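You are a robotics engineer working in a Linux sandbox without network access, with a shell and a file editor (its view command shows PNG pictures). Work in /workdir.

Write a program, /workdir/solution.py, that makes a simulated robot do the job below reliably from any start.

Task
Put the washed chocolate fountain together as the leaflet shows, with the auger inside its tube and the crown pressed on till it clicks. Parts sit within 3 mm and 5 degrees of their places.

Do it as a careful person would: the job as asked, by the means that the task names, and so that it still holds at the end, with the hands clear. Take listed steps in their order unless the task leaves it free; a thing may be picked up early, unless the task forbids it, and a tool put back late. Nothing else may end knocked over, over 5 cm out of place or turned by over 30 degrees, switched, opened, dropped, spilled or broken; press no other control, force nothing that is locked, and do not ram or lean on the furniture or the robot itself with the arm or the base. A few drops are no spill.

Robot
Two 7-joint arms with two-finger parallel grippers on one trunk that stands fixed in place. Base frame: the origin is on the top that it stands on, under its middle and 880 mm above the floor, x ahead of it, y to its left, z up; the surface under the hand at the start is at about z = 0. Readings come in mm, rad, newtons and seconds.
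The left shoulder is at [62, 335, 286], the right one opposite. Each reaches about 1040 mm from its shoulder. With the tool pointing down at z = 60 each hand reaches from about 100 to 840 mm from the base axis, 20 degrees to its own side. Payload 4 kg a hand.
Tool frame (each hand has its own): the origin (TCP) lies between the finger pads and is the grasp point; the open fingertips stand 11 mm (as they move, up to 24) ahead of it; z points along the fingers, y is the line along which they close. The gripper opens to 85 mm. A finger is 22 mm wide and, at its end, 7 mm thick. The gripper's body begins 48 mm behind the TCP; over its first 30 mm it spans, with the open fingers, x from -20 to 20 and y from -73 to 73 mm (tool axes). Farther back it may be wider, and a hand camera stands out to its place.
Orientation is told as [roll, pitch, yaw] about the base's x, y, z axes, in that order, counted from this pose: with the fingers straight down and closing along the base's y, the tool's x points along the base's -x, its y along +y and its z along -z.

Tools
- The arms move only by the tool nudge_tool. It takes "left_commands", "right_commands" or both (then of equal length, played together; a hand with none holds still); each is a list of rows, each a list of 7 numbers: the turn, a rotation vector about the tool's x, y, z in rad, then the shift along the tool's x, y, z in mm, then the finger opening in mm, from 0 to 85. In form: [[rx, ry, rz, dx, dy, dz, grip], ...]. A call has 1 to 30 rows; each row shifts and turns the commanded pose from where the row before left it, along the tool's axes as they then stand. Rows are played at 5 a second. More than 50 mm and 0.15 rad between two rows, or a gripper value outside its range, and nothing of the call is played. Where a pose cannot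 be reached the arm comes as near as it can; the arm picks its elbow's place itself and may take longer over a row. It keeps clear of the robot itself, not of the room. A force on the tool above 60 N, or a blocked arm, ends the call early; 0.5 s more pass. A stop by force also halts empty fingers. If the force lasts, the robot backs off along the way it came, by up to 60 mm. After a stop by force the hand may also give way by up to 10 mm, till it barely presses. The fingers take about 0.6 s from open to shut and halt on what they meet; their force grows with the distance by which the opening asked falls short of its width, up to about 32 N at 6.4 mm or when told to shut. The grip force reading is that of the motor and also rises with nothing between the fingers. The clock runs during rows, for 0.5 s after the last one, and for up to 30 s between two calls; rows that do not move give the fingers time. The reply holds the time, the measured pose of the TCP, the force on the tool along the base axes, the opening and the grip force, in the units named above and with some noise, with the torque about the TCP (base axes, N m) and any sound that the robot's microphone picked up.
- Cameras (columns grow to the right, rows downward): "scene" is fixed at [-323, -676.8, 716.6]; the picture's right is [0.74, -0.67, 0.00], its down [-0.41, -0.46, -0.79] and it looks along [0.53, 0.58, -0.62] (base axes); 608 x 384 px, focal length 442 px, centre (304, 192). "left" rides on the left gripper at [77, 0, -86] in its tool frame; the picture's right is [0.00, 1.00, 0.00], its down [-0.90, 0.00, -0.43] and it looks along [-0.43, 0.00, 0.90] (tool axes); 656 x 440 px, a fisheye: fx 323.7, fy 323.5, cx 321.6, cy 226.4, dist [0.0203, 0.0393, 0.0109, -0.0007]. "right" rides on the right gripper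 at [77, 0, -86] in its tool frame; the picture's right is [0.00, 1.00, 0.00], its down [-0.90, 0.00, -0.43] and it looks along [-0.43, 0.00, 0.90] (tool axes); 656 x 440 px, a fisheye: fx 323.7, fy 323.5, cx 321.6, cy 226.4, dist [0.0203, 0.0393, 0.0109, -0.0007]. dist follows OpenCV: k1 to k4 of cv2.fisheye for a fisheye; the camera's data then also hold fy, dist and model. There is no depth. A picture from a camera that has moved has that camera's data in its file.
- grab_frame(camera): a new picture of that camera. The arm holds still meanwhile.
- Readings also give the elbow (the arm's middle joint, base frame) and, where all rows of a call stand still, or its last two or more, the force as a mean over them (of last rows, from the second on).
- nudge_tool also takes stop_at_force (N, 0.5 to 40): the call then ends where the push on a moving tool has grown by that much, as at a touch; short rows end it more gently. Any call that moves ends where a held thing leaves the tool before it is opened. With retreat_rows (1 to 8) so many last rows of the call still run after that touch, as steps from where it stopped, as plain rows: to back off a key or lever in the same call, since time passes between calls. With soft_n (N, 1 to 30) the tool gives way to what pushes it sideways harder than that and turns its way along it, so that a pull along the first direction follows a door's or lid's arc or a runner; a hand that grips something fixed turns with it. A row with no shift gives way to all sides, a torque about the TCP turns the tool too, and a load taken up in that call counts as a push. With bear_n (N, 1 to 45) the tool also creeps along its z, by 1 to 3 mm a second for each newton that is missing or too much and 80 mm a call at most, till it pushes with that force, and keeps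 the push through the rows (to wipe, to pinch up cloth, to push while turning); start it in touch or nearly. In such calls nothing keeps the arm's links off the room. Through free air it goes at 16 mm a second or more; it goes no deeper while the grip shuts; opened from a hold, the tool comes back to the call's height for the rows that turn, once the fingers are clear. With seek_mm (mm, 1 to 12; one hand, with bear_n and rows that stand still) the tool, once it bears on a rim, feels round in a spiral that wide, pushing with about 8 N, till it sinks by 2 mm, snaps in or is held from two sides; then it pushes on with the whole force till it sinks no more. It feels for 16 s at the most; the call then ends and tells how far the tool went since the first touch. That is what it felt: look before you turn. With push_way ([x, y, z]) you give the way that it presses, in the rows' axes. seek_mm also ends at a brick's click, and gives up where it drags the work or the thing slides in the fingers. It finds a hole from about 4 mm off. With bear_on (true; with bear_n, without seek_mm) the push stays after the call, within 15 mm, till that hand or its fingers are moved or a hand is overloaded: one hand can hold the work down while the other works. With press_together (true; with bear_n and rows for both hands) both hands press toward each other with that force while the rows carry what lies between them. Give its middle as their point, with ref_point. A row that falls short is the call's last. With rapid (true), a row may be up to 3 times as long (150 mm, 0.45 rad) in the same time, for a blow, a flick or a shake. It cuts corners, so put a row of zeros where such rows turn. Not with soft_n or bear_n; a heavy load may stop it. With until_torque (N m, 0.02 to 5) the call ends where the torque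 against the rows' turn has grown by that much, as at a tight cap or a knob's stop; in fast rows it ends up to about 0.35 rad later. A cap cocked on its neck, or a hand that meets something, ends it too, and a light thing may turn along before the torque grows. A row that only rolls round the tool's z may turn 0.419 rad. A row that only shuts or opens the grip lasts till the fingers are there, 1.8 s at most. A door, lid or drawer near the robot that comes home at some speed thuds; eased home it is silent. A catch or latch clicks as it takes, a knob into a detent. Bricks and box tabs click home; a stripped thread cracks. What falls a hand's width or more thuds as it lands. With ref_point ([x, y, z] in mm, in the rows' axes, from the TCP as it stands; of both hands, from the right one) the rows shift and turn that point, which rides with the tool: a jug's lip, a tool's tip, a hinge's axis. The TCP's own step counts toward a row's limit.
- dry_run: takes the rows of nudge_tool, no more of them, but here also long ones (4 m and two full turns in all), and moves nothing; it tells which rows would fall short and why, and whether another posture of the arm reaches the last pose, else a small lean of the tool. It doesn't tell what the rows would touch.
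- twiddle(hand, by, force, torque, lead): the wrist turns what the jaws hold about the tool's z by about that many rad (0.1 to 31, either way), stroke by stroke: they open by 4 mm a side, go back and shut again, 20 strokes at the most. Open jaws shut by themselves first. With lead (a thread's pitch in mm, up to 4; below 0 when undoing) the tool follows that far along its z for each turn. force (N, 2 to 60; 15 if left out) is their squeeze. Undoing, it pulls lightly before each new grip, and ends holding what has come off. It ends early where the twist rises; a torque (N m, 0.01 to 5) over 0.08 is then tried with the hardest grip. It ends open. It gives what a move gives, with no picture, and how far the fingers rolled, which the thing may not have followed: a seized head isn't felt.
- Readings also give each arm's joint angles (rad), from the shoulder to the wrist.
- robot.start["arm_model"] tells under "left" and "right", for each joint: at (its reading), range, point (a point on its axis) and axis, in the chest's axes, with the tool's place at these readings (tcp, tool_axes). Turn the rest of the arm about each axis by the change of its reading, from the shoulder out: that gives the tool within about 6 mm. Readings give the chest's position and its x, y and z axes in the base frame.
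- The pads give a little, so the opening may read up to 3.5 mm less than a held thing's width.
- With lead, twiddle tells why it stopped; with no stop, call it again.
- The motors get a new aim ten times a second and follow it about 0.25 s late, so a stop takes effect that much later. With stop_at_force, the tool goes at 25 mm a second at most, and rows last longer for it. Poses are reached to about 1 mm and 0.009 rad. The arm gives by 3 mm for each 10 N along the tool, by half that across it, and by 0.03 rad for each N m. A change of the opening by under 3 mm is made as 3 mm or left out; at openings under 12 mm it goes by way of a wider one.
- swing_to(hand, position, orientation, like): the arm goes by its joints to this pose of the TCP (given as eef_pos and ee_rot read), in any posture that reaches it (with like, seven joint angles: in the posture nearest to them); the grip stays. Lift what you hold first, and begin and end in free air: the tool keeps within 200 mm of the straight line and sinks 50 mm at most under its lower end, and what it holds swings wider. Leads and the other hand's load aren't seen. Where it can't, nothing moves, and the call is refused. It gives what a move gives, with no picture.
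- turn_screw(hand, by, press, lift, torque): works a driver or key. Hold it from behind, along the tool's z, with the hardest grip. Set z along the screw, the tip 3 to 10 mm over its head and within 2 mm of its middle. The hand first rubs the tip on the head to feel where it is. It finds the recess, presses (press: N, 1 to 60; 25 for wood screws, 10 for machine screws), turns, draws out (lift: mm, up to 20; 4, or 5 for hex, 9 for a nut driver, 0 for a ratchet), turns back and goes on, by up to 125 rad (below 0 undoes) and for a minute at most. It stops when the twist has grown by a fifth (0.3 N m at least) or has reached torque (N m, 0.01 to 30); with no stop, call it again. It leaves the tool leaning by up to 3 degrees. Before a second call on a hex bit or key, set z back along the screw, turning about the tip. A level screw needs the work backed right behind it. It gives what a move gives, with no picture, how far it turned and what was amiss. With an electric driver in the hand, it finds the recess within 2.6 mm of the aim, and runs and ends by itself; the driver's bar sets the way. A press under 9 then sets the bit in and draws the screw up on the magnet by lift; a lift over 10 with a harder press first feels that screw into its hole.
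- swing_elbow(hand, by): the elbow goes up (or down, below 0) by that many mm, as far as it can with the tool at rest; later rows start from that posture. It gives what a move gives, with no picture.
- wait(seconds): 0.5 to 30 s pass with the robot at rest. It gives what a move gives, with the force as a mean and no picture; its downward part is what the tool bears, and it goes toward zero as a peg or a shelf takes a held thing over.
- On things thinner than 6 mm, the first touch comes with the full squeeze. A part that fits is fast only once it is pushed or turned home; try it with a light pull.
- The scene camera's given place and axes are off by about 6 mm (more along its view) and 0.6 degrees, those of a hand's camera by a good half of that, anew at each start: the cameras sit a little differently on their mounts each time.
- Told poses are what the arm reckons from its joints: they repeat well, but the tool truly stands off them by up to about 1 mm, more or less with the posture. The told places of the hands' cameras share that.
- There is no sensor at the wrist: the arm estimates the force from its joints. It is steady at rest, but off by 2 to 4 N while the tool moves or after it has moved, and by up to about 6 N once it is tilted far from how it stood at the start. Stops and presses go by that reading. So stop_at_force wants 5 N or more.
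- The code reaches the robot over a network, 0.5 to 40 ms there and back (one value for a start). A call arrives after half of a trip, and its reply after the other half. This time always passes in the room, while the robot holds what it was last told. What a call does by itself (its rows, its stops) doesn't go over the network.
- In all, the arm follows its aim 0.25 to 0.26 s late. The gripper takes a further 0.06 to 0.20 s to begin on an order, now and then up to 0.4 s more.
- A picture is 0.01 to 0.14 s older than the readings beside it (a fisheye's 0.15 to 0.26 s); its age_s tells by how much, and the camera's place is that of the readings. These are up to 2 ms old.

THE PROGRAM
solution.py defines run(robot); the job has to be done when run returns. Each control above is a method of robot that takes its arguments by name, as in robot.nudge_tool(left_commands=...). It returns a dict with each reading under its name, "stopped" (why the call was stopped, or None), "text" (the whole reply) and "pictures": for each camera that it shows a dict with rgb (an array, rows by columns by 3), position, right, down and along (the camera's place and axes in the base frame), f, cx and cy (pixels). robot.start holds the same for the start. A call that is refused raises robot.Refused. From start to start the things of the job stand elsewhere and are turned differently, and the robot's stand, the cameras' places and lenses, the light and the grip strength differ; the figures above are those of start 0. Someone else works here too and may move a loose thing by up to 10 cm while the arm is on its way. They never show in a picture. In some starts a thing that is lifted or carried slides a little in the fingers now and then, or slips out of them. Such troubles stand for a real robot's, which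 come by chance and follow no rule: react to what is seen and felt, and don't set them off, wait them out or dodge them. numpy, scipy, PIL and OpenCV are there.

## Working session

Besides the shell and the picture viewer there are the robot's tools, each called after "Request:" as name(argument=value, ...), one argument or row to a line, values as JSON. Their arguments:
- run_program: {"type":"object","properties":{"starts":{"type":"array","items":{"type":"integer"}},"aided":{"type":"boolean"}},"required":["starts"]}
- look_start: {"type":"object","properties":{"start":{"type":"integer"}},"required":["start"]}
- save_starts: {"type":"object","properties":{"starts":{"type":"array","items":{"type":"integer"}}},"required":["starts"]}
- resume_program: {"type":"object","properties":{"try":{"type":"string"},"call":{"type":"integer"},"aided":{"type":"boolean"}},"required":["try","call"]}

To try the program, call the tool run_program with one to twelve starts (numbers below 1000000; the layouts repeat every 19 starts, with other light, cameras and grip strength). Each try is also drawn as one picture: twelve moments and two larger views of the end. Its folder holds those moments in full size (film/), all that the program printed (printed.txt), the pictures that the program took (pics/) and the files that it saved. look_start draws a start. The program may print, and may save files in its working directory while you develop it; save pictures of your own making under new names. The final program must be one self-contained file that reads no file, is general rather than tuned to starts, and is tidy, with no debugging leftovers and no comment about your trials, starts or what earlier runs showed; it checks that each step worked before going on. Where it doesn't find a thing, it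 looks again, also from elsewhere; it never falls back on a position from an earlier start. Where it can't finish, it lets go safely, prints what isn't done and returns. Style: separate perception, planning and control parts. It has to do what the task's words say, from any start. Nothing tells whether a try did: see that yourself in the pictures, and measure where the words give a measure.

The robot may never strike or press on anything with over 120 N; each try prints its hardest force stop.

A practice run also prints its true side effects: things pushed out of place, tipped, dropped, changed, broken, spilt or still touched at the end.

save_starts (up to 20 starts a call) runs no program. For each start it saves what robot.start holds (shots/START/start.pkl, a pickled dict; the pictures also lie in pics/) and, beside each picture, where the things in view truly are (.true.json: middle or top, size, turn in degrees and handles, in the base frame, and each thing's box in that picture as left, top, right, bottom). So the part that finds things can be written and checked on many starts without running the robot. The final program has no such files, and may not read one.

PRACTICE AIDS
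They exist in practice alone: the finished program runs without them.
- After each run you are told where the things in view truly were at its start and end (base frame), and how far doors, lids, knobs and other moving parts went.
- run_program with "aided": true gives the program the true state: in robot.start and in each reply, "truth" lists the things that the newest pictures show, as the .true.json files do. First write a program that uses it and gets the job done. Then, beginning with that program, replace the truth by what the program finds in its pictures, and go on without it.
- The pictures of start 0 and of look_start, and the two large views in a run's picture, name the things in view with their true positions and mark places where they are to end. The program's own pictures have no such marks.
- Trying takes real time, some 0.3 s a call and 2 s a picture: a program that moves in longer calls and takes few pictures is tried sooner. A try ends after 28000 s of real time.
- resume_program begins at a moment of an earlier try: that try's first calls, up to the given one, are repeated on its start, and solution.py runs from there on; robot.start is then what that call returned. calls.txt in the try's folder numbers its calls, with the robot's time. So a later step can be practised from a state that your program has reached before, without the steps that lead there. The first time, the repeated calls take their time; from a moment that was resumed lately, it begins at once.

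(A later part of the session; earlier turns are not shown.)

```bash
cd /workdir; cat src/20_camera.py src/30_find.py
```

```text
# ======================================================================================
# Perception: pictures and the fitting of outlines
# ======================================================================================

class Mount:
    """How a hand's camera truly sits, against its told place: shift and turn in its own axes."""

    SPREAD = np.array([3.0, 3.0, 6.0, 0.006, 0.006, 0.006])

    def __init__(self):
        self.error = np.zeros(6)


class Shot:
    """One picture of a hand's camera, with the pose and opening of that hand."""

    def __init__(self, picture, mount, tcp, axes, opening):
        self.picture, self.mount, self.tcp, self.axes = picture, mount, tcp, axes
        self.told_axes = np.column_stack([picture[k] for k in ("right", "down", "along")])
        self.told_eye = np.asarray(picture["position"], float)
        self.rgb = cv2.GaussianBlur(np.asarray(picture["rgb"], np.float32), (0, 0), 0.7)
        self.grad_u = cv2.Scharr(self.rgb, -1, 1, 0, scale=1 / 32)
        self.grad_v = cv2.Scharr(self.rgb, -1, 0, 1, scale=1 / 32)
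        grain = np.percentile(np.sqrt(np.mean(self.grad_u ** 2 + self.grad_v ** 2, axis=2)), 30)
        self.faint = 1.1 * grain + 0.012 * cv2.GaussianBlur(self.rgb.mean(axis=2), (0, 0), 2.0)
        self.free = self._free_of_fingers(opening)
        self.carried = []                            # what the hand held, and so hid
        self.brightness = np.median(self.rgb.mean(axis=2)[self.free])

    @property
    def frame(self):
        return self.told_axes @ cv2.Rodrigues(self.mount.error[3:])[0]

    @property
    def eye(self):
        return self.told_eye + self.told_axes @ self.mount.error[:3]

    def project(self, points):
        """Pixels of points in the base frame, through the fisheye lens."""
        p = (points - self.eye.astype(points.dtype)) @ self.frame.astype(points.dtype)
        r = np.maximum(np.hypot(p[..., 0], p[..., 1]), 1e-6)
        theta = np.arctan2(r, p[..., 2])
        square = np.minimum(theta * theta, 2.5)
        k1, k2, k3, k4 = map(float, self.picture["dist"])
        scale = theta * (1 + square * (k1 + square * (k2 + square * (k3 + square * k4)))) / r
        return np.stack([self.picture["cx"] + self.picture["f"] * p[..., 0] * scale,
                         self.picture["cy"] + self.picture["fy"] * p[..., 1] * scale], axis=-1)

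    def _free_of_fingers(self, opening):
        free = np.zeros(self.rgb.shape[:2], np.uint8)
        free[3:-3, 3:-3] = 1
        half, tip = opening / 2, fingertip(opening)
        blocks = [((-12, 12), (half - 1, half + 9), (tip - 40, tip + 1)),
                  ((-11, 11), (half, half + 15), (tip - 40, tip - 12)),
                  ((-19, 19), (half - 3, half + 30), (tip - 62, tip - 38)),
                  ((-19, 19), (half + 10, half / 2 + 56), (-70, tip - 52)),
                  ((-20, 20), (0, 73), (-75, -51))]
        for (xs, ys, zs), sign in itertools.product(blocks, (1, -1)):
            corners = np.array(list(itertools.product(xs, np.linspace(*ys, 4) * sign, zs)), float)
            pixels = self.project(self.tcp + corners @ self.axes.T)
            cv2.fillConvexPoly(free, cv2.convexHull(np.round(pixels).astype(np.int32)), 0)
        return cv2.erode(free, np.ones((5, 5), np.uint8)).astype(bool)

    def index(self, pixels):
        rows, columns = self.free.shape
        return (np.clip(pixels[..., 1] + 0.5, 0, rows - 1).astype(np.int32),
                np.clip(pixels[..., 0] + 0.5, 0, columns - 1).astype(np.int32))

    def shows(self, points):
        return self.free[self.index(self.project(points))]

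    def edges_across(self, pixels, normals, reach):
        """Offsets along each normal, and the strength (0 to 1) of the edge that peaks at each."""
        steps = np.arange(-reach - 0.5, reach + 0.6, 0.5)
        where = (pixels[:, None] + steps[:, None] * normals[:, None]).astype(np.float32)
        g_u, g_v, faint = (cv2.remap(image, where, None, cv2.INTER_CUBIC)
                           for image in (self.grad_u, self.grad_v, self.faint))
        n_u, n_v = normals[:, 0, None, None], normals[:, 1, None, None]
        across = np.sqrt(np.mean((g_u * n_u + g_v * n_v) ** 2, axis=2))
        along = np.sqrt(np.mean((g_v * n_u - g_u * n_v) ** 2, axis=2))
        left, mid, right = across[:, :-2], across[:, 1:-1], across[:, 2:]
        peak = (mid >= left) & (mid > right)
        offset = steps[1:-1] + 0.25 * (right - left) / np.maximum(2 * mid - left - right, 1e-6) * peak
        contrast = (mid / np.maximum(faint[:, 1:-1], 0.1)) ** 2
        aligned = 1 / (1 + (along[:, 1:-1] / (0.4 * mid + 1e-6)) ** 4)
        return offset, peak * aligned * contrast / (contrast + 3.0)


class Sighting:
    """The edge points of one body that one picture should show."""

    def __init__(self, body, shot, others=()):
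        self.shot = shot
        range_ = norm(body.middle - shot.eye)
        self.points, self.tangents, self.labels = body.shape.edges(body.local(shot.eye), range_ / 110)
        world = body.foot + self.points @ basis(body.axis).T
        seen = shot.shows(world)
        for other in [*others, *shot.carried]:
            if seen.any() and norm(np.cross(other.middle - shot.eye, unit(body.middle - shot.eye))) < 190:
                seen &= ~other.shape.hides(other.local(world), other.local(shot.eye))
        self.points, self.tangents, self.labels = self.points[seen], self.tangents[seen], self.labels[seen]
        self.share = float(seen.mean()) if len(seen) else 0.0

    def match(self, body, shift, blur):
        """For each point: its place, how its pixel crosses the edge as it moves, miss, weight."""
        frame = basis(body.axis)
        world = body.foot + self.points @ frame.T - shift
        pixels = self.shot.project(world)
        slope = np.stack([self.shot.project(world + 0.1 * e) - pixels for e in np.eye(3)], axis=-1) / 0.1
        along = unit(apply(slope, self.tangents @ frame.T))
        normals = along[:, ::-1] * [1, -1]
        offset, strength = self.shot.edges_across(pixels, normals, np.ceil(2.5 * blur))
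        pull = strength * np.exp(-0.5 * (offset / blur) ** 2)
        total = pull.sum(axis=1)
        miss = (pull * offset).sum(axis=1) / np.maximum(total, 1e-6)
        return world, apply(transposed(slope), normals), miss, pull.max(axis=1)


def near(body, sideways, upward, tilt):
    """A prior that holds a body near its present pose, with these standard deviations."""
    spread = np.array([sideways, sideways, upward])
    return lambda b: np.r_[(b.middle - body.middle) / spread, (b.axis - body.axis) / tilt]


def nudged(body, step):
    """The body shifted by step[:3] and turned about its middle by step[3:]."""
    axis = unit(body.axis + basis(body.axis)[:, :2] @ step[3:5])
    return replace(body, foot=body.middle + step[:3] - axis * body.shape.height / 2, axis=axis)


FINE = (1.6, 1.3, 1.0, 1.0, 0.8, 0.8)
COARSE = (4.0, 3.5, 3.0, 2.5, 2.0) + FINE


def fit(bodies, priors, shots, blurs=COARSE, others=(), calibrate=False):
    """Fit the bodies' outlines to the edges in the shots; with calibrate, the cameras' mounts too.

    Each shot but the last may stand off its told place a little, as the arm's readings do.
    Returns the bodies, each with the share of its edges that were found as its score.
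    """
    bodies = list(bodies)
    mounts = list({id(s.mount): s.mount for s in shots}.values()) if calibrate else []
    first_shot = 5 * len(bodies)
    first_mount = first_shot + 3 * len(shots)
    size = first_mount + 6 * len(mounts)
    shifts = np.zeros((len(shots), 3))
    play = np.repeat([0.5] * (len(shots) - 1) + [0.5 if calibrate else 0.01], 3)
    for round_, blur in enumerate(blurs):
        if round_ % 4 == 0:
            sightings = [(i, j, Sighting(body, shot, [*others, *bodies[:i], *bodies[i + 1:]]))
                         for i, body in enumerate(bodies) for j, shot in enumerate(shots)
                         if angle_between(unit(body.middle - shot.eye), shot.frame[:, 2]) < 1.2]
            sightings = [entry for entry in sightings if len(entry[2].points) >= 8]
        normal, gradient = np.zeros((size, size)), np.zeros(size)
        found, expected = np.zeros(len(bodies)), np.zeros(len(bodies))

        def add(columns, jacobian, miss, weight):
            weighted = jacobian.T * weight
            normal[np.ix_(columns, columns)] += weighted @ jacobian
            gradient[columns] += weighted @ miss

        for i, j, sighting in sightings:
            body, shot = bodies[i], shots[j]
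            world, slope, miss, weight = sighting.match(body, shifts[j], blur)
            lever = np.cross(world - body.middle, slope)
            blocks = [slope, lever @ np.cross(body.axis, basis(body.axis)[:, :2].T).T, -slope]
            columns = [*range(5 * i, 5 * i + 5), *range(first_shot + 3 * j, first_shot + 3 * j + 3)]
            if calibrate:
                blocks += [-slope @ shot.frame, -np.cross(world - shot.eye, slope) @ shot.frame]
                k = first_mount + 6 * mounts.index(shot.mount)
                columns += range(k, k + 6)
            add(columns, np.hstack(blocks), miss, weight * min(1, 40 / len(weight)) / (1.0 + blur ** 2))
            found[i] += weight.sum()
            expected[i] += len(weight)
        for i, (body, prior) in enumerate(zip(bodies, priors)):
            value = prior(body)
            jacobian = np.column_stack([prior(nudged(body, 1e-4 * e)) - value for e in np.eye(5)]) / 1e-4
            add(list(range(5 * i, 5 * i + 5)), jacobian, -value, 1.0)
        add(list(range(first_shot, first_mount)), np.eye(len(play)), -shifts.ravel(), play ** -2)
        for k, mount in enumerate(mounts):
            add(list(range(first_mount + 6 * k, first_mount + 6 * k + 6)), np.eye(6), -mount.error,
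                Mount.SPREAD ** -2)
        step = np.linalg.solve(normal + 1e-6 * np.eye(size), gradient)
        bodies = [replace(nudged(body, step[5 * i:5 * i + 5]), score=found[i] / (expected[i] + 12))
                  for i, body in enumerate(bodies)]
        shifts += step[first_shot:first_mount].reshape(-1, 3)
        for k, mount in enumerate(mounts):
            mount.error = mount.error + step[first_mount + 6 * k:first_mount + 6 * k + 6]
    return bodies



# ======================================================================================
# Perception: finding the parts
# ======================================================================================

SUPPORTS = (0.0, 8.0)                            # the counter, and a board on it
COUNTER = np.array([[100.0, -675.0], [505.0, 675.0]])
SURE, LIKELY = 0.5, 0.33                         # shares of a part's edges that have to be found


class Overhead:
    """A shot redrawn as if its camera looked straight down, with its edges sorted by direction."""

    SCALE, DIRECTIONS = 0.62, 8                  # pixels to a mm on the counter

    def __init__(self, shot):
        self.eye = shot.eye
        self.half = int(1.35 * self.eye[2] * self.SCALE)
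        span = np.arange(-self.half, self.half + 1) / self.SCALE
        x, y = np.meshgrid(self.eye[0] + span, self.eye[1] + span, indexing="ij")
        pixels = shot.project(np.stack([x, y, np.zeros_like(x)], axis=-1).astype(np.float32))
        smooth = cv2.GaussianBlur(shot.rgb, (0, 0), 0.3 * shot.picture["f"] / (self.eye[2] * self.SCALE))
        rgb, faint = (cv2.remap(image, pixels, None, cv2.INTER_LINEAR) for image in (smooth, shot.faint))
        self.free = shot.free[shot.index(pixels)]
        g_x, g_y = (cv2.Scharr(rgb, -1, *order, scale=1 / 32) for order in ((0, 1), (1, 0)))
        xx, xy, yy = ((a * b).mean(axis=2) for a, b in ((g_x, g_x), (g_x, g_y), (g_y, g_y)))
        layers = []
        for c, s, _ in heading(np.arange(self.DIRECTIONS) * np.pi / self.DIRECTIONS).tolist():
            across = c * c * xx + 2 * c * s * xy + s * s * yy
            step = np.rint([c, s]).astype(int)
            ridge = (across >= np.roll(across, step, (0, 1))) & (across >= np.roll(across, -step, (0, 1)))
            aligned = 1 / (1 + ((xx + yy - across) / (0.16 * across + 1e-6)) ** 2)
            strength = ridge * self.free * aligned * across / (across + 3 * faint ** 2 + 0.03)
            wide = cv2.GaussianBlur(cv2.dilate(strength, np.ones((3, 3))), (0, 0), 0.8)
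            layers.append((wide - cv2.blur(wide, (21, 21))) * self.free)
        self.edges = np.pad(np.array(layers, np.float32), ((0, 0), (1, 1), (1, 1)))

    def pixels(self, points):
        return (points[..., :2] - self.eye[:2]) * self.SCALE * self.eye[2] / (self.eye[2] - points[..., 2:])

    def shows(self, point):
        pixel = self.pixels(point)
        return bool(np.abs(pixel).max() < self.half and self.free[tuple((pixel + self.half).astype(int))])

    def evidence(self, body, offsets):
        """How well the outline lies on edges, on all four sides, shifted by each pair of the offsets."""
        points, tangents = body.shape.sketch(body.local(self.eye))
        frame = basis(body.axis)
        points = body.foot + points @ frame.T
        pixels, (foot, top) = self.pixels(points), self.pixels(np.array([body.foot, body.top]))
        normals = (self.pixels(points + 0.1 * tangents @ frame.T) - pixels)[:, ::-1] * [1, -1]
        normals[np.sum(normals * (pixels - (foot + top) / 2), axis=1) < 0] *= -1
        angles = np.arctan2(normals[:, 1], normals[:, 0])
        sides = np.rint((angles - np.arctan2(*(top - foot)[::-1])) * 2 / np.pi) % 4 == np.arange(4)[:, None]
        layers = np.rint(angles / np.pi * self.DIRECTIONS).astype(np.int32) % self.DIRECTIONS
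        zoom = self.SCALE * self.eye[2] / np.maximum(self.eye[2] - points[:, 2], 30)
        size = self.edges.shape[1]
        x, y = (np.clip(pixels[:, k, None] + zoom[:, None] * offsets + self.half + 1.5, 0, size - 1)
                .astype(np.int32) for k in (0, 1))
        met = self.edges.take(((layers[:, None] * size + x) * size)[:, :, None] + y[:, None, :])
        by_side = (sides / (sides.sum(axis=1, keepdims=True) + 1)).astype(np.float32) @ met.reshape(len(x), -1)
        return np.sqrt(np.maximum(by_side, 0)).mean(axis=0).reshape(met.shape[1:]) ** 2


def rested(shape, tilt, azimuth, support):
    """The shape with this tilt, its middle over the origin and its lowest point on the support."""
    axis = heading(azimuth) * np.sin(tilt) + UP * np.cos(tilt)
    lowest = np.min(shape.corners[:, 1] * np.cos(tilt) - shape.corners[:, 0] * np.sin(tilt))
    return Body(shape, (support - lowest) * UP - axis * [1, 1, 0] * shape.height / 2, axis)


def attitudes(shape, odd):
    """The ways in which a part may rest: upright, or else tipped over an edge or lying."""
    if not odd:
        return [rested(shape, 0.0, 0.0, support) for support in SUPPORTS]
    if shape.height > 2 * shape.radius:
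        tilts, count = ((np.pi / 2, 0.0), (1.3, 4.0)), 64
    else:
        tilts, count = ((0.16, 0.0), (0.33, 0.0)), 8
    return [rested(shape, tilt, azimuth, support) for tilt, support in tilts
            for azimuth in np.arange(count) * 2 * np.pi / count
            if not (shape.reversible and tilt == np.pi / 2 and azimuth >= np.pi)]


def guesses(poses, overheads, area, count):
    """Where in the area bodies in these attitudes match the pictures best."""
    cell, step = 81.0, 2.25
    offsets = np.arange(-cell / 2, cell / 2, step)
    found = []
    for x, y in itertools.product(*(np.arange(low + cell / 2, high + cell / 2, cell) for low, high in area.T)):
        corners = np.array([x, y, 20.0]) + heading(np.arange(4) * np.pi / 2 + np.pi / 4) * cell / 2
        views = [view for view in overheads if any(map(view.shows, corners))]
        if not views:
            continue
        bodies = [pose.shifted([x, y, 0]) for pose in poses]
        scores = np.array([sum(view.evidence(body, offsets) for view in views) for body in bodies])
        best = scores.max(axis=0) / (len(views) + 1)
        for i, j in np.argwhere(best == cv2.dilate(best, np.ones((11, 11)))):
            body = bodies[scores[:, i, j].argmax()]
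            found.append(replace(body, foot=body.foot + [offsets[i], offsets[j], 0], score=best[i, j]))
    chosen = []
    for body in sorted(found, key=lambda b: -b.score):
        if len(chosen) < count and all(norm(body.middle - other.middle) > 15 for other in chosen):
            chosen.append(body)
    return chosen


def levelled(body):
    """The body set exactly upright or flat on a support if it nearly is so; else None."""
    for tilt, support in itertools.product((0.0, np.pi / 2), SUPPORTS):
        pose = rested(body.shape, tilt, np.arctan2(body.axis[1], body.axis[0]), support)
        if abs(body.tilt - tilt) < 0.09 and abs(body.middle[2] - pose.middle[2]) <= 4:
            return pose.shifted(body.middle * [1, 1, 0])
    return None


def resting_prior(body):
    """A prior for a body that rests flat: free to shift and turn on its support, and no more."""
    if body.tilt < 0.01:
        return near(body, 10, 0.3, 0.003)
    return near(body, 10, 0.3, np.array([0.2, 0.2, 0.003]))


def refine(body, shots, others=(), blurs=COARSE):
    """The pose of a loose part that the shots show, from a pose near it."""
    free, = fit([body], [near(body, 10, 4, 0.15)], shots, blurs, others)
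    options = [replace(free, score=free.score - 0.04)]
    for level in filter(None, (levelled(body), levelled(free))):
        options += fit([level], [resting_prior(level)], shots, blurs, others)
    return max(options, key=lambda b: b.score)


def clashes(body, other):
    """Whether two loose parts could not both be where they seem to be."""
    if max(body.tilt, other.tilt) < 0.7:
        return norm((body.middle - other.middle)[:2]) < max(body.shape.radius, other.shape.radius)
    return other.distance(body.at(np.linspace(0, body.shape.height, 12)[:, None])).min() < 4


def tone(body, shots):
    """How bright a long part looks along its axis, against the pictures as a whole."""
    points = body.at(np.linspace(0.12, 0.88, 16)[:, None] * body.shape.height)
    shares = [shot.rgb[shot.index(shot.project(points))].mean(axis=1)[shot.shows(points)] / shot.brightness
              for shot in shots]
    return np.percentile(np.concatenate(shares), 20) if sum(map(len, shares)) else 0.0


def find(shape, shots, overheads, others, area=COUNTER):
    """Poses of a loose part that the shots speak for, best first."""
    found = []
    for odd in (False, True):
        if any(body.score > SURE for body in found):
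            break
        rough = [body for body in guesses(attitudes(shape, odd), overheads, area, 12)
                 if not any(clashes(body, other) for other in others)]
        found += [refine(body, shots, others) for body in rough[:3]]
    return sorted((b for b in found if not any(clashes(b, other) for other in others)), key=lambda b: -b.score)


def around(point, reach):
    return np.array([point[:2] - reach, point[:2] + reach])


def find_beaker(shots, overheads, others):
    """The beaker, if it stands at the back of the counter, as a list of obstacles."""
    rough = guesses(attitudes(BEAKER, False)[:1], overheads, COUNTER + [[250, 0], [0, 0]], 4)
    found = [fit([body], [resting_prior(body)], shots)[0] for body in rough
             if not any(clashes(body, other) for other in others)]
    return [body for body in sorted(found, key=lambda b: -b.score)[:1] if body.score > 0.19]


def held_prior(body, tcp, tool):
    """A prior for a part between the pads: they centre and square it, but it may slide and swing."""
    grip = (tcp + 15 * tool[:, 2] - body.foot) @ body.axis

    def prior(b):
        shift, swing = (b.at(grip) - body.at(grip)) @ tool, (b.axis - body.axis) @ tool
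        return np.r_[shift / [1.5, 1.0, 1.5], swing / [0.04, 0.01, 0.04]]
    return prior
```

```bash
cd /workdir; cat src/40_kin.py src/45_plan.py
```

```text
# ======================================================================================
# Planning: arms, clearances and ways
# ======================================================================================

class Chain:
    """The kinematics of one arm, for batches of postures."""

    def __init__(self, model, chest, chest_axes):
        self.at = np.array(model["at"])
        self.limits = np.array(model["range"])
        self.points = chest + np.array(model["point"]) @ chest_axes
        self.axes = unit(np.array(model["axis"]) @ chest_axes)
        self.tcp = chest + np.array(model["tcp"]) @ chest_axes
        self.tool = Rotation.from_matrix((np.array(model["tool_axes"]) @ chest_axes).T).as_matrix()
        self.cross = transposed(np.cross(self.axes[:, None], np.eye(3)))
        tcp, self.upright_tool, points, axes = self.forward(np.zeros(7))
        self.signs = np.sign(axes[:, 1] + axes[:, 2])
        self.shoulder = points[1]
        self.upper, self.fore, self.hand = np.diff([*points[[1, 3, 5], 2], tcp[2]])

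    def forward(self, q):
        """TCP, tool axes, and a point and the axis of each joint."""
        rotation = np.broadcast_to(np.eye(3), q.shape[:-1] + (3, 3))
        shift = np.zeros(q.shape[:-1] + (3,))
        points, axes = [], []
        for i in range(7):
            points.append(rotation @ self.points[i] + shift)
            axes.append(rotation @ self.axes[i])
            a, k = (q[..., i] - self.at[i])[..., None, None], self.cross[i]
            rotation = rotation @ (np.eye(3) + np.sin(a) * k + (1 - np.cos(a)) * (k @ k))
            shift = points[-1] - rotation @ self.points[i]
        return rotation @ self.tcp + shift, rotation @ self.tool, np.stack(points, -2), np.stack(axes, -2)

    def follow(self, q, tcp, tool, rounds=2):
        """Go toward a pose by least joint motion, as the arm does.  Gives the posture and the miss."""
        for _ in range(rounds):
            now, now_tool, points, axes = self.forward(q)
            twist = np.cross(transposed(now_tool), transposed(tool)).sum(axis=-2) / 2
            miss = np.concatenate([(tcp - now) / 1000, twist], axis=-1)
            columns = np.concatenate([np.cross(axes, now[..., None, :] - points) / 1000, axes], axis=-1)
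            pull = np.linalg.solve(transposed(columns) @ columns + 2e-5 * np.eye(6), miss[..., None])
            q = q + np.clip((columns @ pull)[..., 0], -0.4, 0.4)
        return q, 1000 * norm(miss[..., :3]) + 300 * norm(miss[..., 3:])

    def postures(self, tcp, tool):
        """Postures for each pose, over elbow swivels and both wrist bends: (pose index, q)."""
        grid = np.array(list(itertools.product(range(len(tcp)), np.radians([0, -22, 22, -45, 45]), (1, -1))))
        index, swivel, bend = grid[:, 0].astype(int), grid[:, 1:2], grid[:, 2]
        reach = tcp[index] - self.hand * tool[index, :, 2] - self.shoulder
        length = norm(reach)[:, None]
        usable = (length[:, 0] > 245) & (length[:, 0] < self.upper + self.fore - 15)
        index, swivel, bend, reach, length = (a[usable] for a in (index, swivel, bend, reach, length))
        if not len(index):
            return index, np.zeros((0, 7))
        way = reach / length
        across = unit(np.cross(UP, way))
        along = (self.upper ** 2 - self.fore ** 2 + length ** 2) / (2 * length)
        out = np.cross(way, across) * np.cos(swivel) + across * np.sin(swivel)
        upper = unit(way * along + out * np.sqrt(self.upper ** 2 - along ** 2))
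        fore = unit(reach - self.upper * upper)
        hinge = unit(np.cross(upper, fore))
        upper_frame, fore_frame = (np.stack([np.cross(hinge, z), hinge, z], axis=-1) for z in (upper, fore))
        ahead, behind = (self._zyz(upper_frame, np.full(len(index), s)) for s in (1, -1))
        wound = [np.abs(a[:, [0, 2]]).max(axis=1, keepdims=True) for a in (ahead, behind)]
        wrist = self._zyz(transposed(fore_frame) @ tool[index] @ self.upright_tool.T, bend)
        q = np.column_stack([np.where(wound[0] <= wound[1], ahead, behind), angle_between(upper, fore), wrist])
        q, miss = self.follow(q * self.signs, tcp[index], tool[index], 4)
        good = (miss < 1) & (self.strain(q) < np.inf)
        return index[good], q[good]

    @staticmethod
    def _zyz(m, sign):
        return np.column_stack([np.arctan2(sign * m[:, 1, 2], sign * m[:, 0, 2]),
                                sign * np.arccos(np.clip(m[:, 2, 2], -1, 1)),
                                np.arctan2(sign * m[:, 2, 1], -sign * m[:, 2, 0])])

    def strain(self, q):
        """How awkward a posture is: near a joint's end or a straight wrist.  Infinite if too near."""
        room = np.minimum(q - self.limits[:, 0], self.limits[:, 1] - q)
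        room = room - [0.35, 0.3, 0.35, 0.04, 0.35, 0.15, 0.35]
        cost = np.sum(np.maximum(1 - room / [0.6, 0.4, 0.6, 0.2, 0.6, 0.3, 0.6], 0) ** 2, axis=-1)
        cost = cost + 1.5 * np.maximum(1 - np.abs(q[..., 5]) / 0.5, 0) ** 2
        return np.where((room > 0).all(axis=-1), cost, np.inf)


FINGERS = 12


def hand_balls(opening):
    """Balls (x, y, z, radius) in the tool frame that cover a hand, its FINGERS first."""
    half, tip = opening / 2, float(fingertip(opening))
    pads = [(x, half + 4, tip - back, 4.5) for x in (-6.5, 6.5) for back in (4.5, 14)]
    links = [(0, half + 9, tip - 30, 11), (0, half + 14, tip - 50, 16), (0, half / 2 + 36, -58, 16),
             (0, 14, -70, 22), (12, 8, -57, 9), (48, 24, -168, 28)]
    middle = [(0, 0, -108, 42), (80, 0, -94, 20), (52, 0, -112, 14), (0, 0, -155, 46), (0, 0, -205, 46),
              (0, 0, -255, 46)]
    paired = [(x, s * y, z, r) for x, y, z, r in pads + links for s in (1, -1)]
    return np.array(paired + middle)


def load_balls(body):
    """Balls that cover a body, in the frame that its pose is given in."""
    radius, height = body.shape.radius, body.shape.height
    if height > 2 * radius:
        centres = [body.at(h) for h in np.linspace(radius, height - radius, 7)]
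        return np.column_stack([centres, np.full(7, radius)])
    ring = heading(np.arange(12) * np.pi / 6) * (radius - height / 2) @ basis(body.axis).T + body.middle
    return np.column_stack([np.vstack([ring, body.middle]), np.full(13, height / 2)])


def placed_balls(balls, tcp, tool):
    centres = tcp[..., None, :] + balls[:, :3] @ transposed(tool)
    return np.concatenate([centres, np.broadcast_to(balls[:, 3:], centres.shape[:-1] + (1,))], axis=-1)


def arm_balls(points):
    """Balls that cover an arm from its wrist to its shoulder, for its joints' points."""
    shoulder, elbow, wrist = (points[..., i, None, :] for i in (1, 3, 5))
    centres = np.concatenate([wrist + (elbow - wrist) * np.linspace(0, 1, 5)[:, None],
                              elbow + (shoulder - elbow) * np.linspace(0.2, 0.8, 4)[:, None]], axis=-2)
    radii = np.array([52, 46, 46, 50, 62, 55, 55, 55, 55.0])[:, None]
    return np.concatenate([centres, np.broadcast_to(radii, centres.shape[:-1] + (1,))], axis=-1)


def rod_distance(points, a, b):
    a, way = np.asarray(a, float), np.asarray(b, float) - a
    share = np.clip(np.sum((points - a) * way, axis=-1) / np.sum(way * way, axis=-1), 0, 1)
    return norm(points - a - share[..., None] * way)


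@dataclass
class Room:
    """What one arm has to keep clear of: furniture, the robot itself and the parts."""

    SHELF_FRONT, SHELF_UNDERSIDE = 345.0, 510.0      # the wall shelf, at the nearest it may be
    LEAFLET_FOOT, LEAFLET_SLOPE = 470.0, 0.73
    CROWDED_FROM = 340.0                             # crockery may stand on the counter behind this
    ABOVE_FLAT, ABOVE_LOW, ABOVE_ALL = 32.0, 90.0, 155.0    # over boards; low parts; anything loose

    chain: Chain
    bodies: list
    other_arm: np.ndarray                            # balls that cover it
    floor: float                                     # how high the hand keeps on its ways

    @property
    def travel_height(self):
        return self.floor + 18

    def without(self, *shapes):
        return replace(self, bodies=[body for body in self.bodies if body.shape not in shapes])

    def gap(self, q, balls, floor=None):
        """The least clearance of the arm and of these balls on its tool."""
        tcp, tool, points, _ = self.chain.forward(q)
        on_tool = placed_balls(balls, tcp, tool)
        every = np.concatenate([on_tool, arm_balls(points)], axis=-2)
        centres, (x, _, z, radii) = every[..., :3], np.moveaxis(every, -1, 0)
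        fixed = [z - (self.floor if floor is None else floor),
                 np.hypot(np.maximum(self.SHELF_FRONT - x, 0), np.maximum(self.SHELF_UNDERSIDE - z, 0)),
                 (self.LEAFLET_FOOT + self.LEAFLET_SLOPE * z - x) / np.hypot(1, self.LEAFLET_SLOPE),
                 rod_distance(centres, (0, 0, 0), (0, 0, 100)) - 85,
                 rod_distance(centres, (0, 0, 100), (-200, 0, 1000)) - 40,
                 *(body.distance(centres) for body in self.bodies)]
        gaps = [(np.minimum.reduce(fixed) - radii).min(axis=-1)]
        shoulder = self.chain.shoulder
        for a, b in ((shoulder * [1, 1, 0], shoulder), (shoulder * [1, -1, 0], shoulder * [1, -1, 1]),
                     (shoulder, points[..., 3, None, :])):
            gaps.append((rod_distance(on_tool[..., :3], a, b) - 55 - on_tool[..., 3]).min(axis=-1))
        big = every[..., np.r_[balls[:, 3] > 15, np.ones(9, bool)], :]
        for *centre, radius in self.other_arm:
            gaps.append((norm(big[..., :3] - centre) - big[..., 3]).min(axis=-1) - radius - 15)
        return np.minimum.reduce(gaps)

    def crowding(self, q, balls):
        """How far the hand reaches, low down, into the crowded back of the counter."""
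        x, _, z, radii = np.moveaxis(placed_balls(balls, *self.chain.forward(q)[:2]), -1, 0)
        return np.maximum(np.minimum(x + radii - self.CROWDED_FROM, self.ABOVE_ALL + radii - z), 0).max(axis=-1)

    def passable(self, start, goal, balls):
        """A test for the postures on a way: well clear of all, or as clear as the way's ends are."""
        ends = np.array([start, goal])
        least, most = min(15.0, *(self.gap(ends, balls) - 3)), self.crowding(ends, balls).max() + 8
        return lambda q: (self.gap(q, balls) > least) & (self.crowding(q, balls) < most)

    def waypoints(self, start, goal, balls):
        """Free postures that a way from start to goal might lead through."""
        random = np.random.default_rng(0)
        places = random.uniform([140, -620, self.floor + 40], [330, 620, 400], (120, 3))
        tools = tool_axes(heading(random.uniform(0, 2 * np.pi, 120)), UP, random.uniform(0, 0.9, 120))
        between = start + (goal - start) * np.clip(random.uniform(-0.2, 1.2, (900, 1)), 0, 1)
        between += random.normal(0, 1, (900, 7)) * random.choice([0.12, 0.3, 0.55], (900, 1))
        q = np.vstack([self.chain.postures(places, tools)[1], between[self.chain.strain(between) < np.inf]])
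        q = q[(self.gap(q, balls) > 24) & (self.crowding(q, balls) < 1) & (self.chain.forward(q)[1][:, 2, 2] < -0.1)]
        return q[np.argsort((norm(q - start) + norm(q - goal)) * random.uniform(1, 1.5, len(q)))[:350]]

    def route(self, start, goal, balls):
        """Postures that lead by straight joint moves from start to goal, or None."""
        passable = self.passable(start, goal, balls)

        def clear(a, b):
            shares = np.linspace(0, 1, 3 + int(np.abs(b - a).sum(axis=-1).max() / 0.2))[1:-1, None, None]
            return passable(a + (b - a) * shares).all(axis=0)

        if clear(start[None], goal[None])[0]:
            return [goal]
        nodes = np.vstack([start, goal, self.waypoints(start, goal, balls)])
        lengths = norm(nodes[:, None] - nodes)
        costs = 0.3 + lengths + 0.6 * lengths ** 2
        for _ in range(120):
            following = dijkstra(costs, indices=1, return_predecessors=True)[1]
            if following[0] < 0:
                break
            path = [0]
            while path[-1] != 1:
                path.append(following[path[-1]])
            path = np.array(path)
            blocked = np.flatnonzero(~clear(nodes[path[:-1]], nodes[path[1:]]))
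            if not len(blocked):
                way = [0]
                while way[-1] < len(path) - 1:
                    ahead = clear(nodes[path[way[-1:]]], nodes[path[way[-1] + 1:]])
                    way.append(way[-1] + 1 + max(np.flatnonzero(ahead), default=0))
                return list(nodes[path[way[1:]]])
            for a, b in zip(path[blocked], path[blocked + 1]):
                alike = np.outer(lengths[a] < 0.3 * lengths[a, b], lengths[b] < 0.3 * lengths[a, b])
                costs += 2.0 * (alike | alike.T)
                costs[a, b] = costs[b, a] = np.inf
        return None

    def glide(self, start, goal, balls):
        """The tool poses of a joint move, if the arm can follow them safely by itself; else None."""
        count = 1 + int(max(norm(goal - start), np.abs(goal - start).sum() / 2) / 0.11)
        poses = list(zip(*self.chain.forward(np.linspace(start, goal, count + 1)[1:])[:2]))
        path = [start]
        for pose in poses:
            path.append(self.chain.follow(path[-1], *pose, rounds=3)[0])
        path = np.array(path)
        steady = np.abs(path[-1] - goal).max() < 0.45 and np.abs(np.diff(path, axis=0)).max() < 0.2
        safe = (self.chain.strain(path[1:]) < 2.5).all() and self.passable(start, goal, balls)(path).all()
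        return poses if steady and safe else None


def steps_between(a, b, length=25.0, angle=0.13):
    """Poses from a to b (each a batch of TCPs and tool axes), straight and evenly turning."""
    twist = turn_vector(transposed(a[1]) @ b[1])
    count = max(1, int(np.ceil(max(norm(b[0] - a[0]).max() / length, norm(twist).max() / angle))))
    return [(a[0] + (b[0] - a[0]) * k / count, a[1] @ turn(twist * k / count)) for k in range(1, count + 1)]


def rehearse(chain, q, poses):
    """Play straight moves through the poses from postures q.  Gives each leg's postures, and a cost."""
    now, legs, worst, travel = chain.forward(q)[:2], [], np.zeros(len(q)), np.zeros(len(q))
    for pose in poses:
        leg = []
        for step in steps_between(now, pose, 30.0, 0.2):
            before = q
            q, miss = chain.follow(q, *step)
            travel += norm(q - before)
            lost = (miss > 12) | (np.abs(q - before).max(axis=1) > 0.55)
            worst = np.where(lost, np.inf, np.maximum(worst, chain.strain(q)))
            leg.append(q)
        legs.append(np.array(leg))
        now = pose
    return legs, worst + 0.15 * travel



CAMERA_PLACE = np.array([77.0, 0.0, -86.0])      # in the tool frame
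CAMERA_PITCH = 0.444                             # the camera looks this far toward the fingers


def plan_view(room, start, balls, target, distance, azimuth=None, slant=0.1):
    """Postures, best first, whose camera sees the target from this distance.

    The line of sight is about `slant` off the vertical; `azimuth` is where the camera's side of
    the hand should point.
    """
    grid = np.array(list(itertools.product(np.radians(np.arange(-180, 180, 15)), np.radians([0, 20, 40, 60]),
                                           (-0.25, -0.05, 0.15))))
    toward, lean, in_picture = grid.T
    tool = tool_axes(heading(toward), UP, lean)
    sight = CAMERA_PITCH + in_picture
    ray = np.column_stack([-np.sin(sight), np.zeros(len(grid)), np.cos(sight)])
    tcp = target - apply(tool, CAMERA_PLACE + distance * ray)
    cost = 3 * np.abs(np.abs(lean - sight) - slant) + np.abs(in_picture + 0.1)
    if azimuth is not None:
        cost += 2 * angle_between(heading(toward), heading(azimuth))
    index, q = room.chain.postures(tcp, tool)
    q = q[np.argsort(cost[index] + room.chain.strain(q) + 0.4 * norm(q - start))][:400]
    return q[(room.gap(q, balls) > 15) & (room.crowding(q, balls) < 1)]


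def plan_parking(room, start, balls):
    """Postures, best first, at the arm's own end of the counter, out of the other arm's way."""
    side = np.sign(room.chain.shoulder[1])
    toward = np.radians(np.arange(-180, 180, 30))
    tcp = np.tile([215.0, 610.0 * side, 290.0], (len(toward), 1))
    _, q = room.chain.postures(tcp, tool_axes(heading(toward), UP, np.zeros(len(toward))))
    q = q[np.argsort(2 * room.chain.strain(q) + 0.4 * norm(q - start))]
    return q[room.gap(q, balls) > 15]
```

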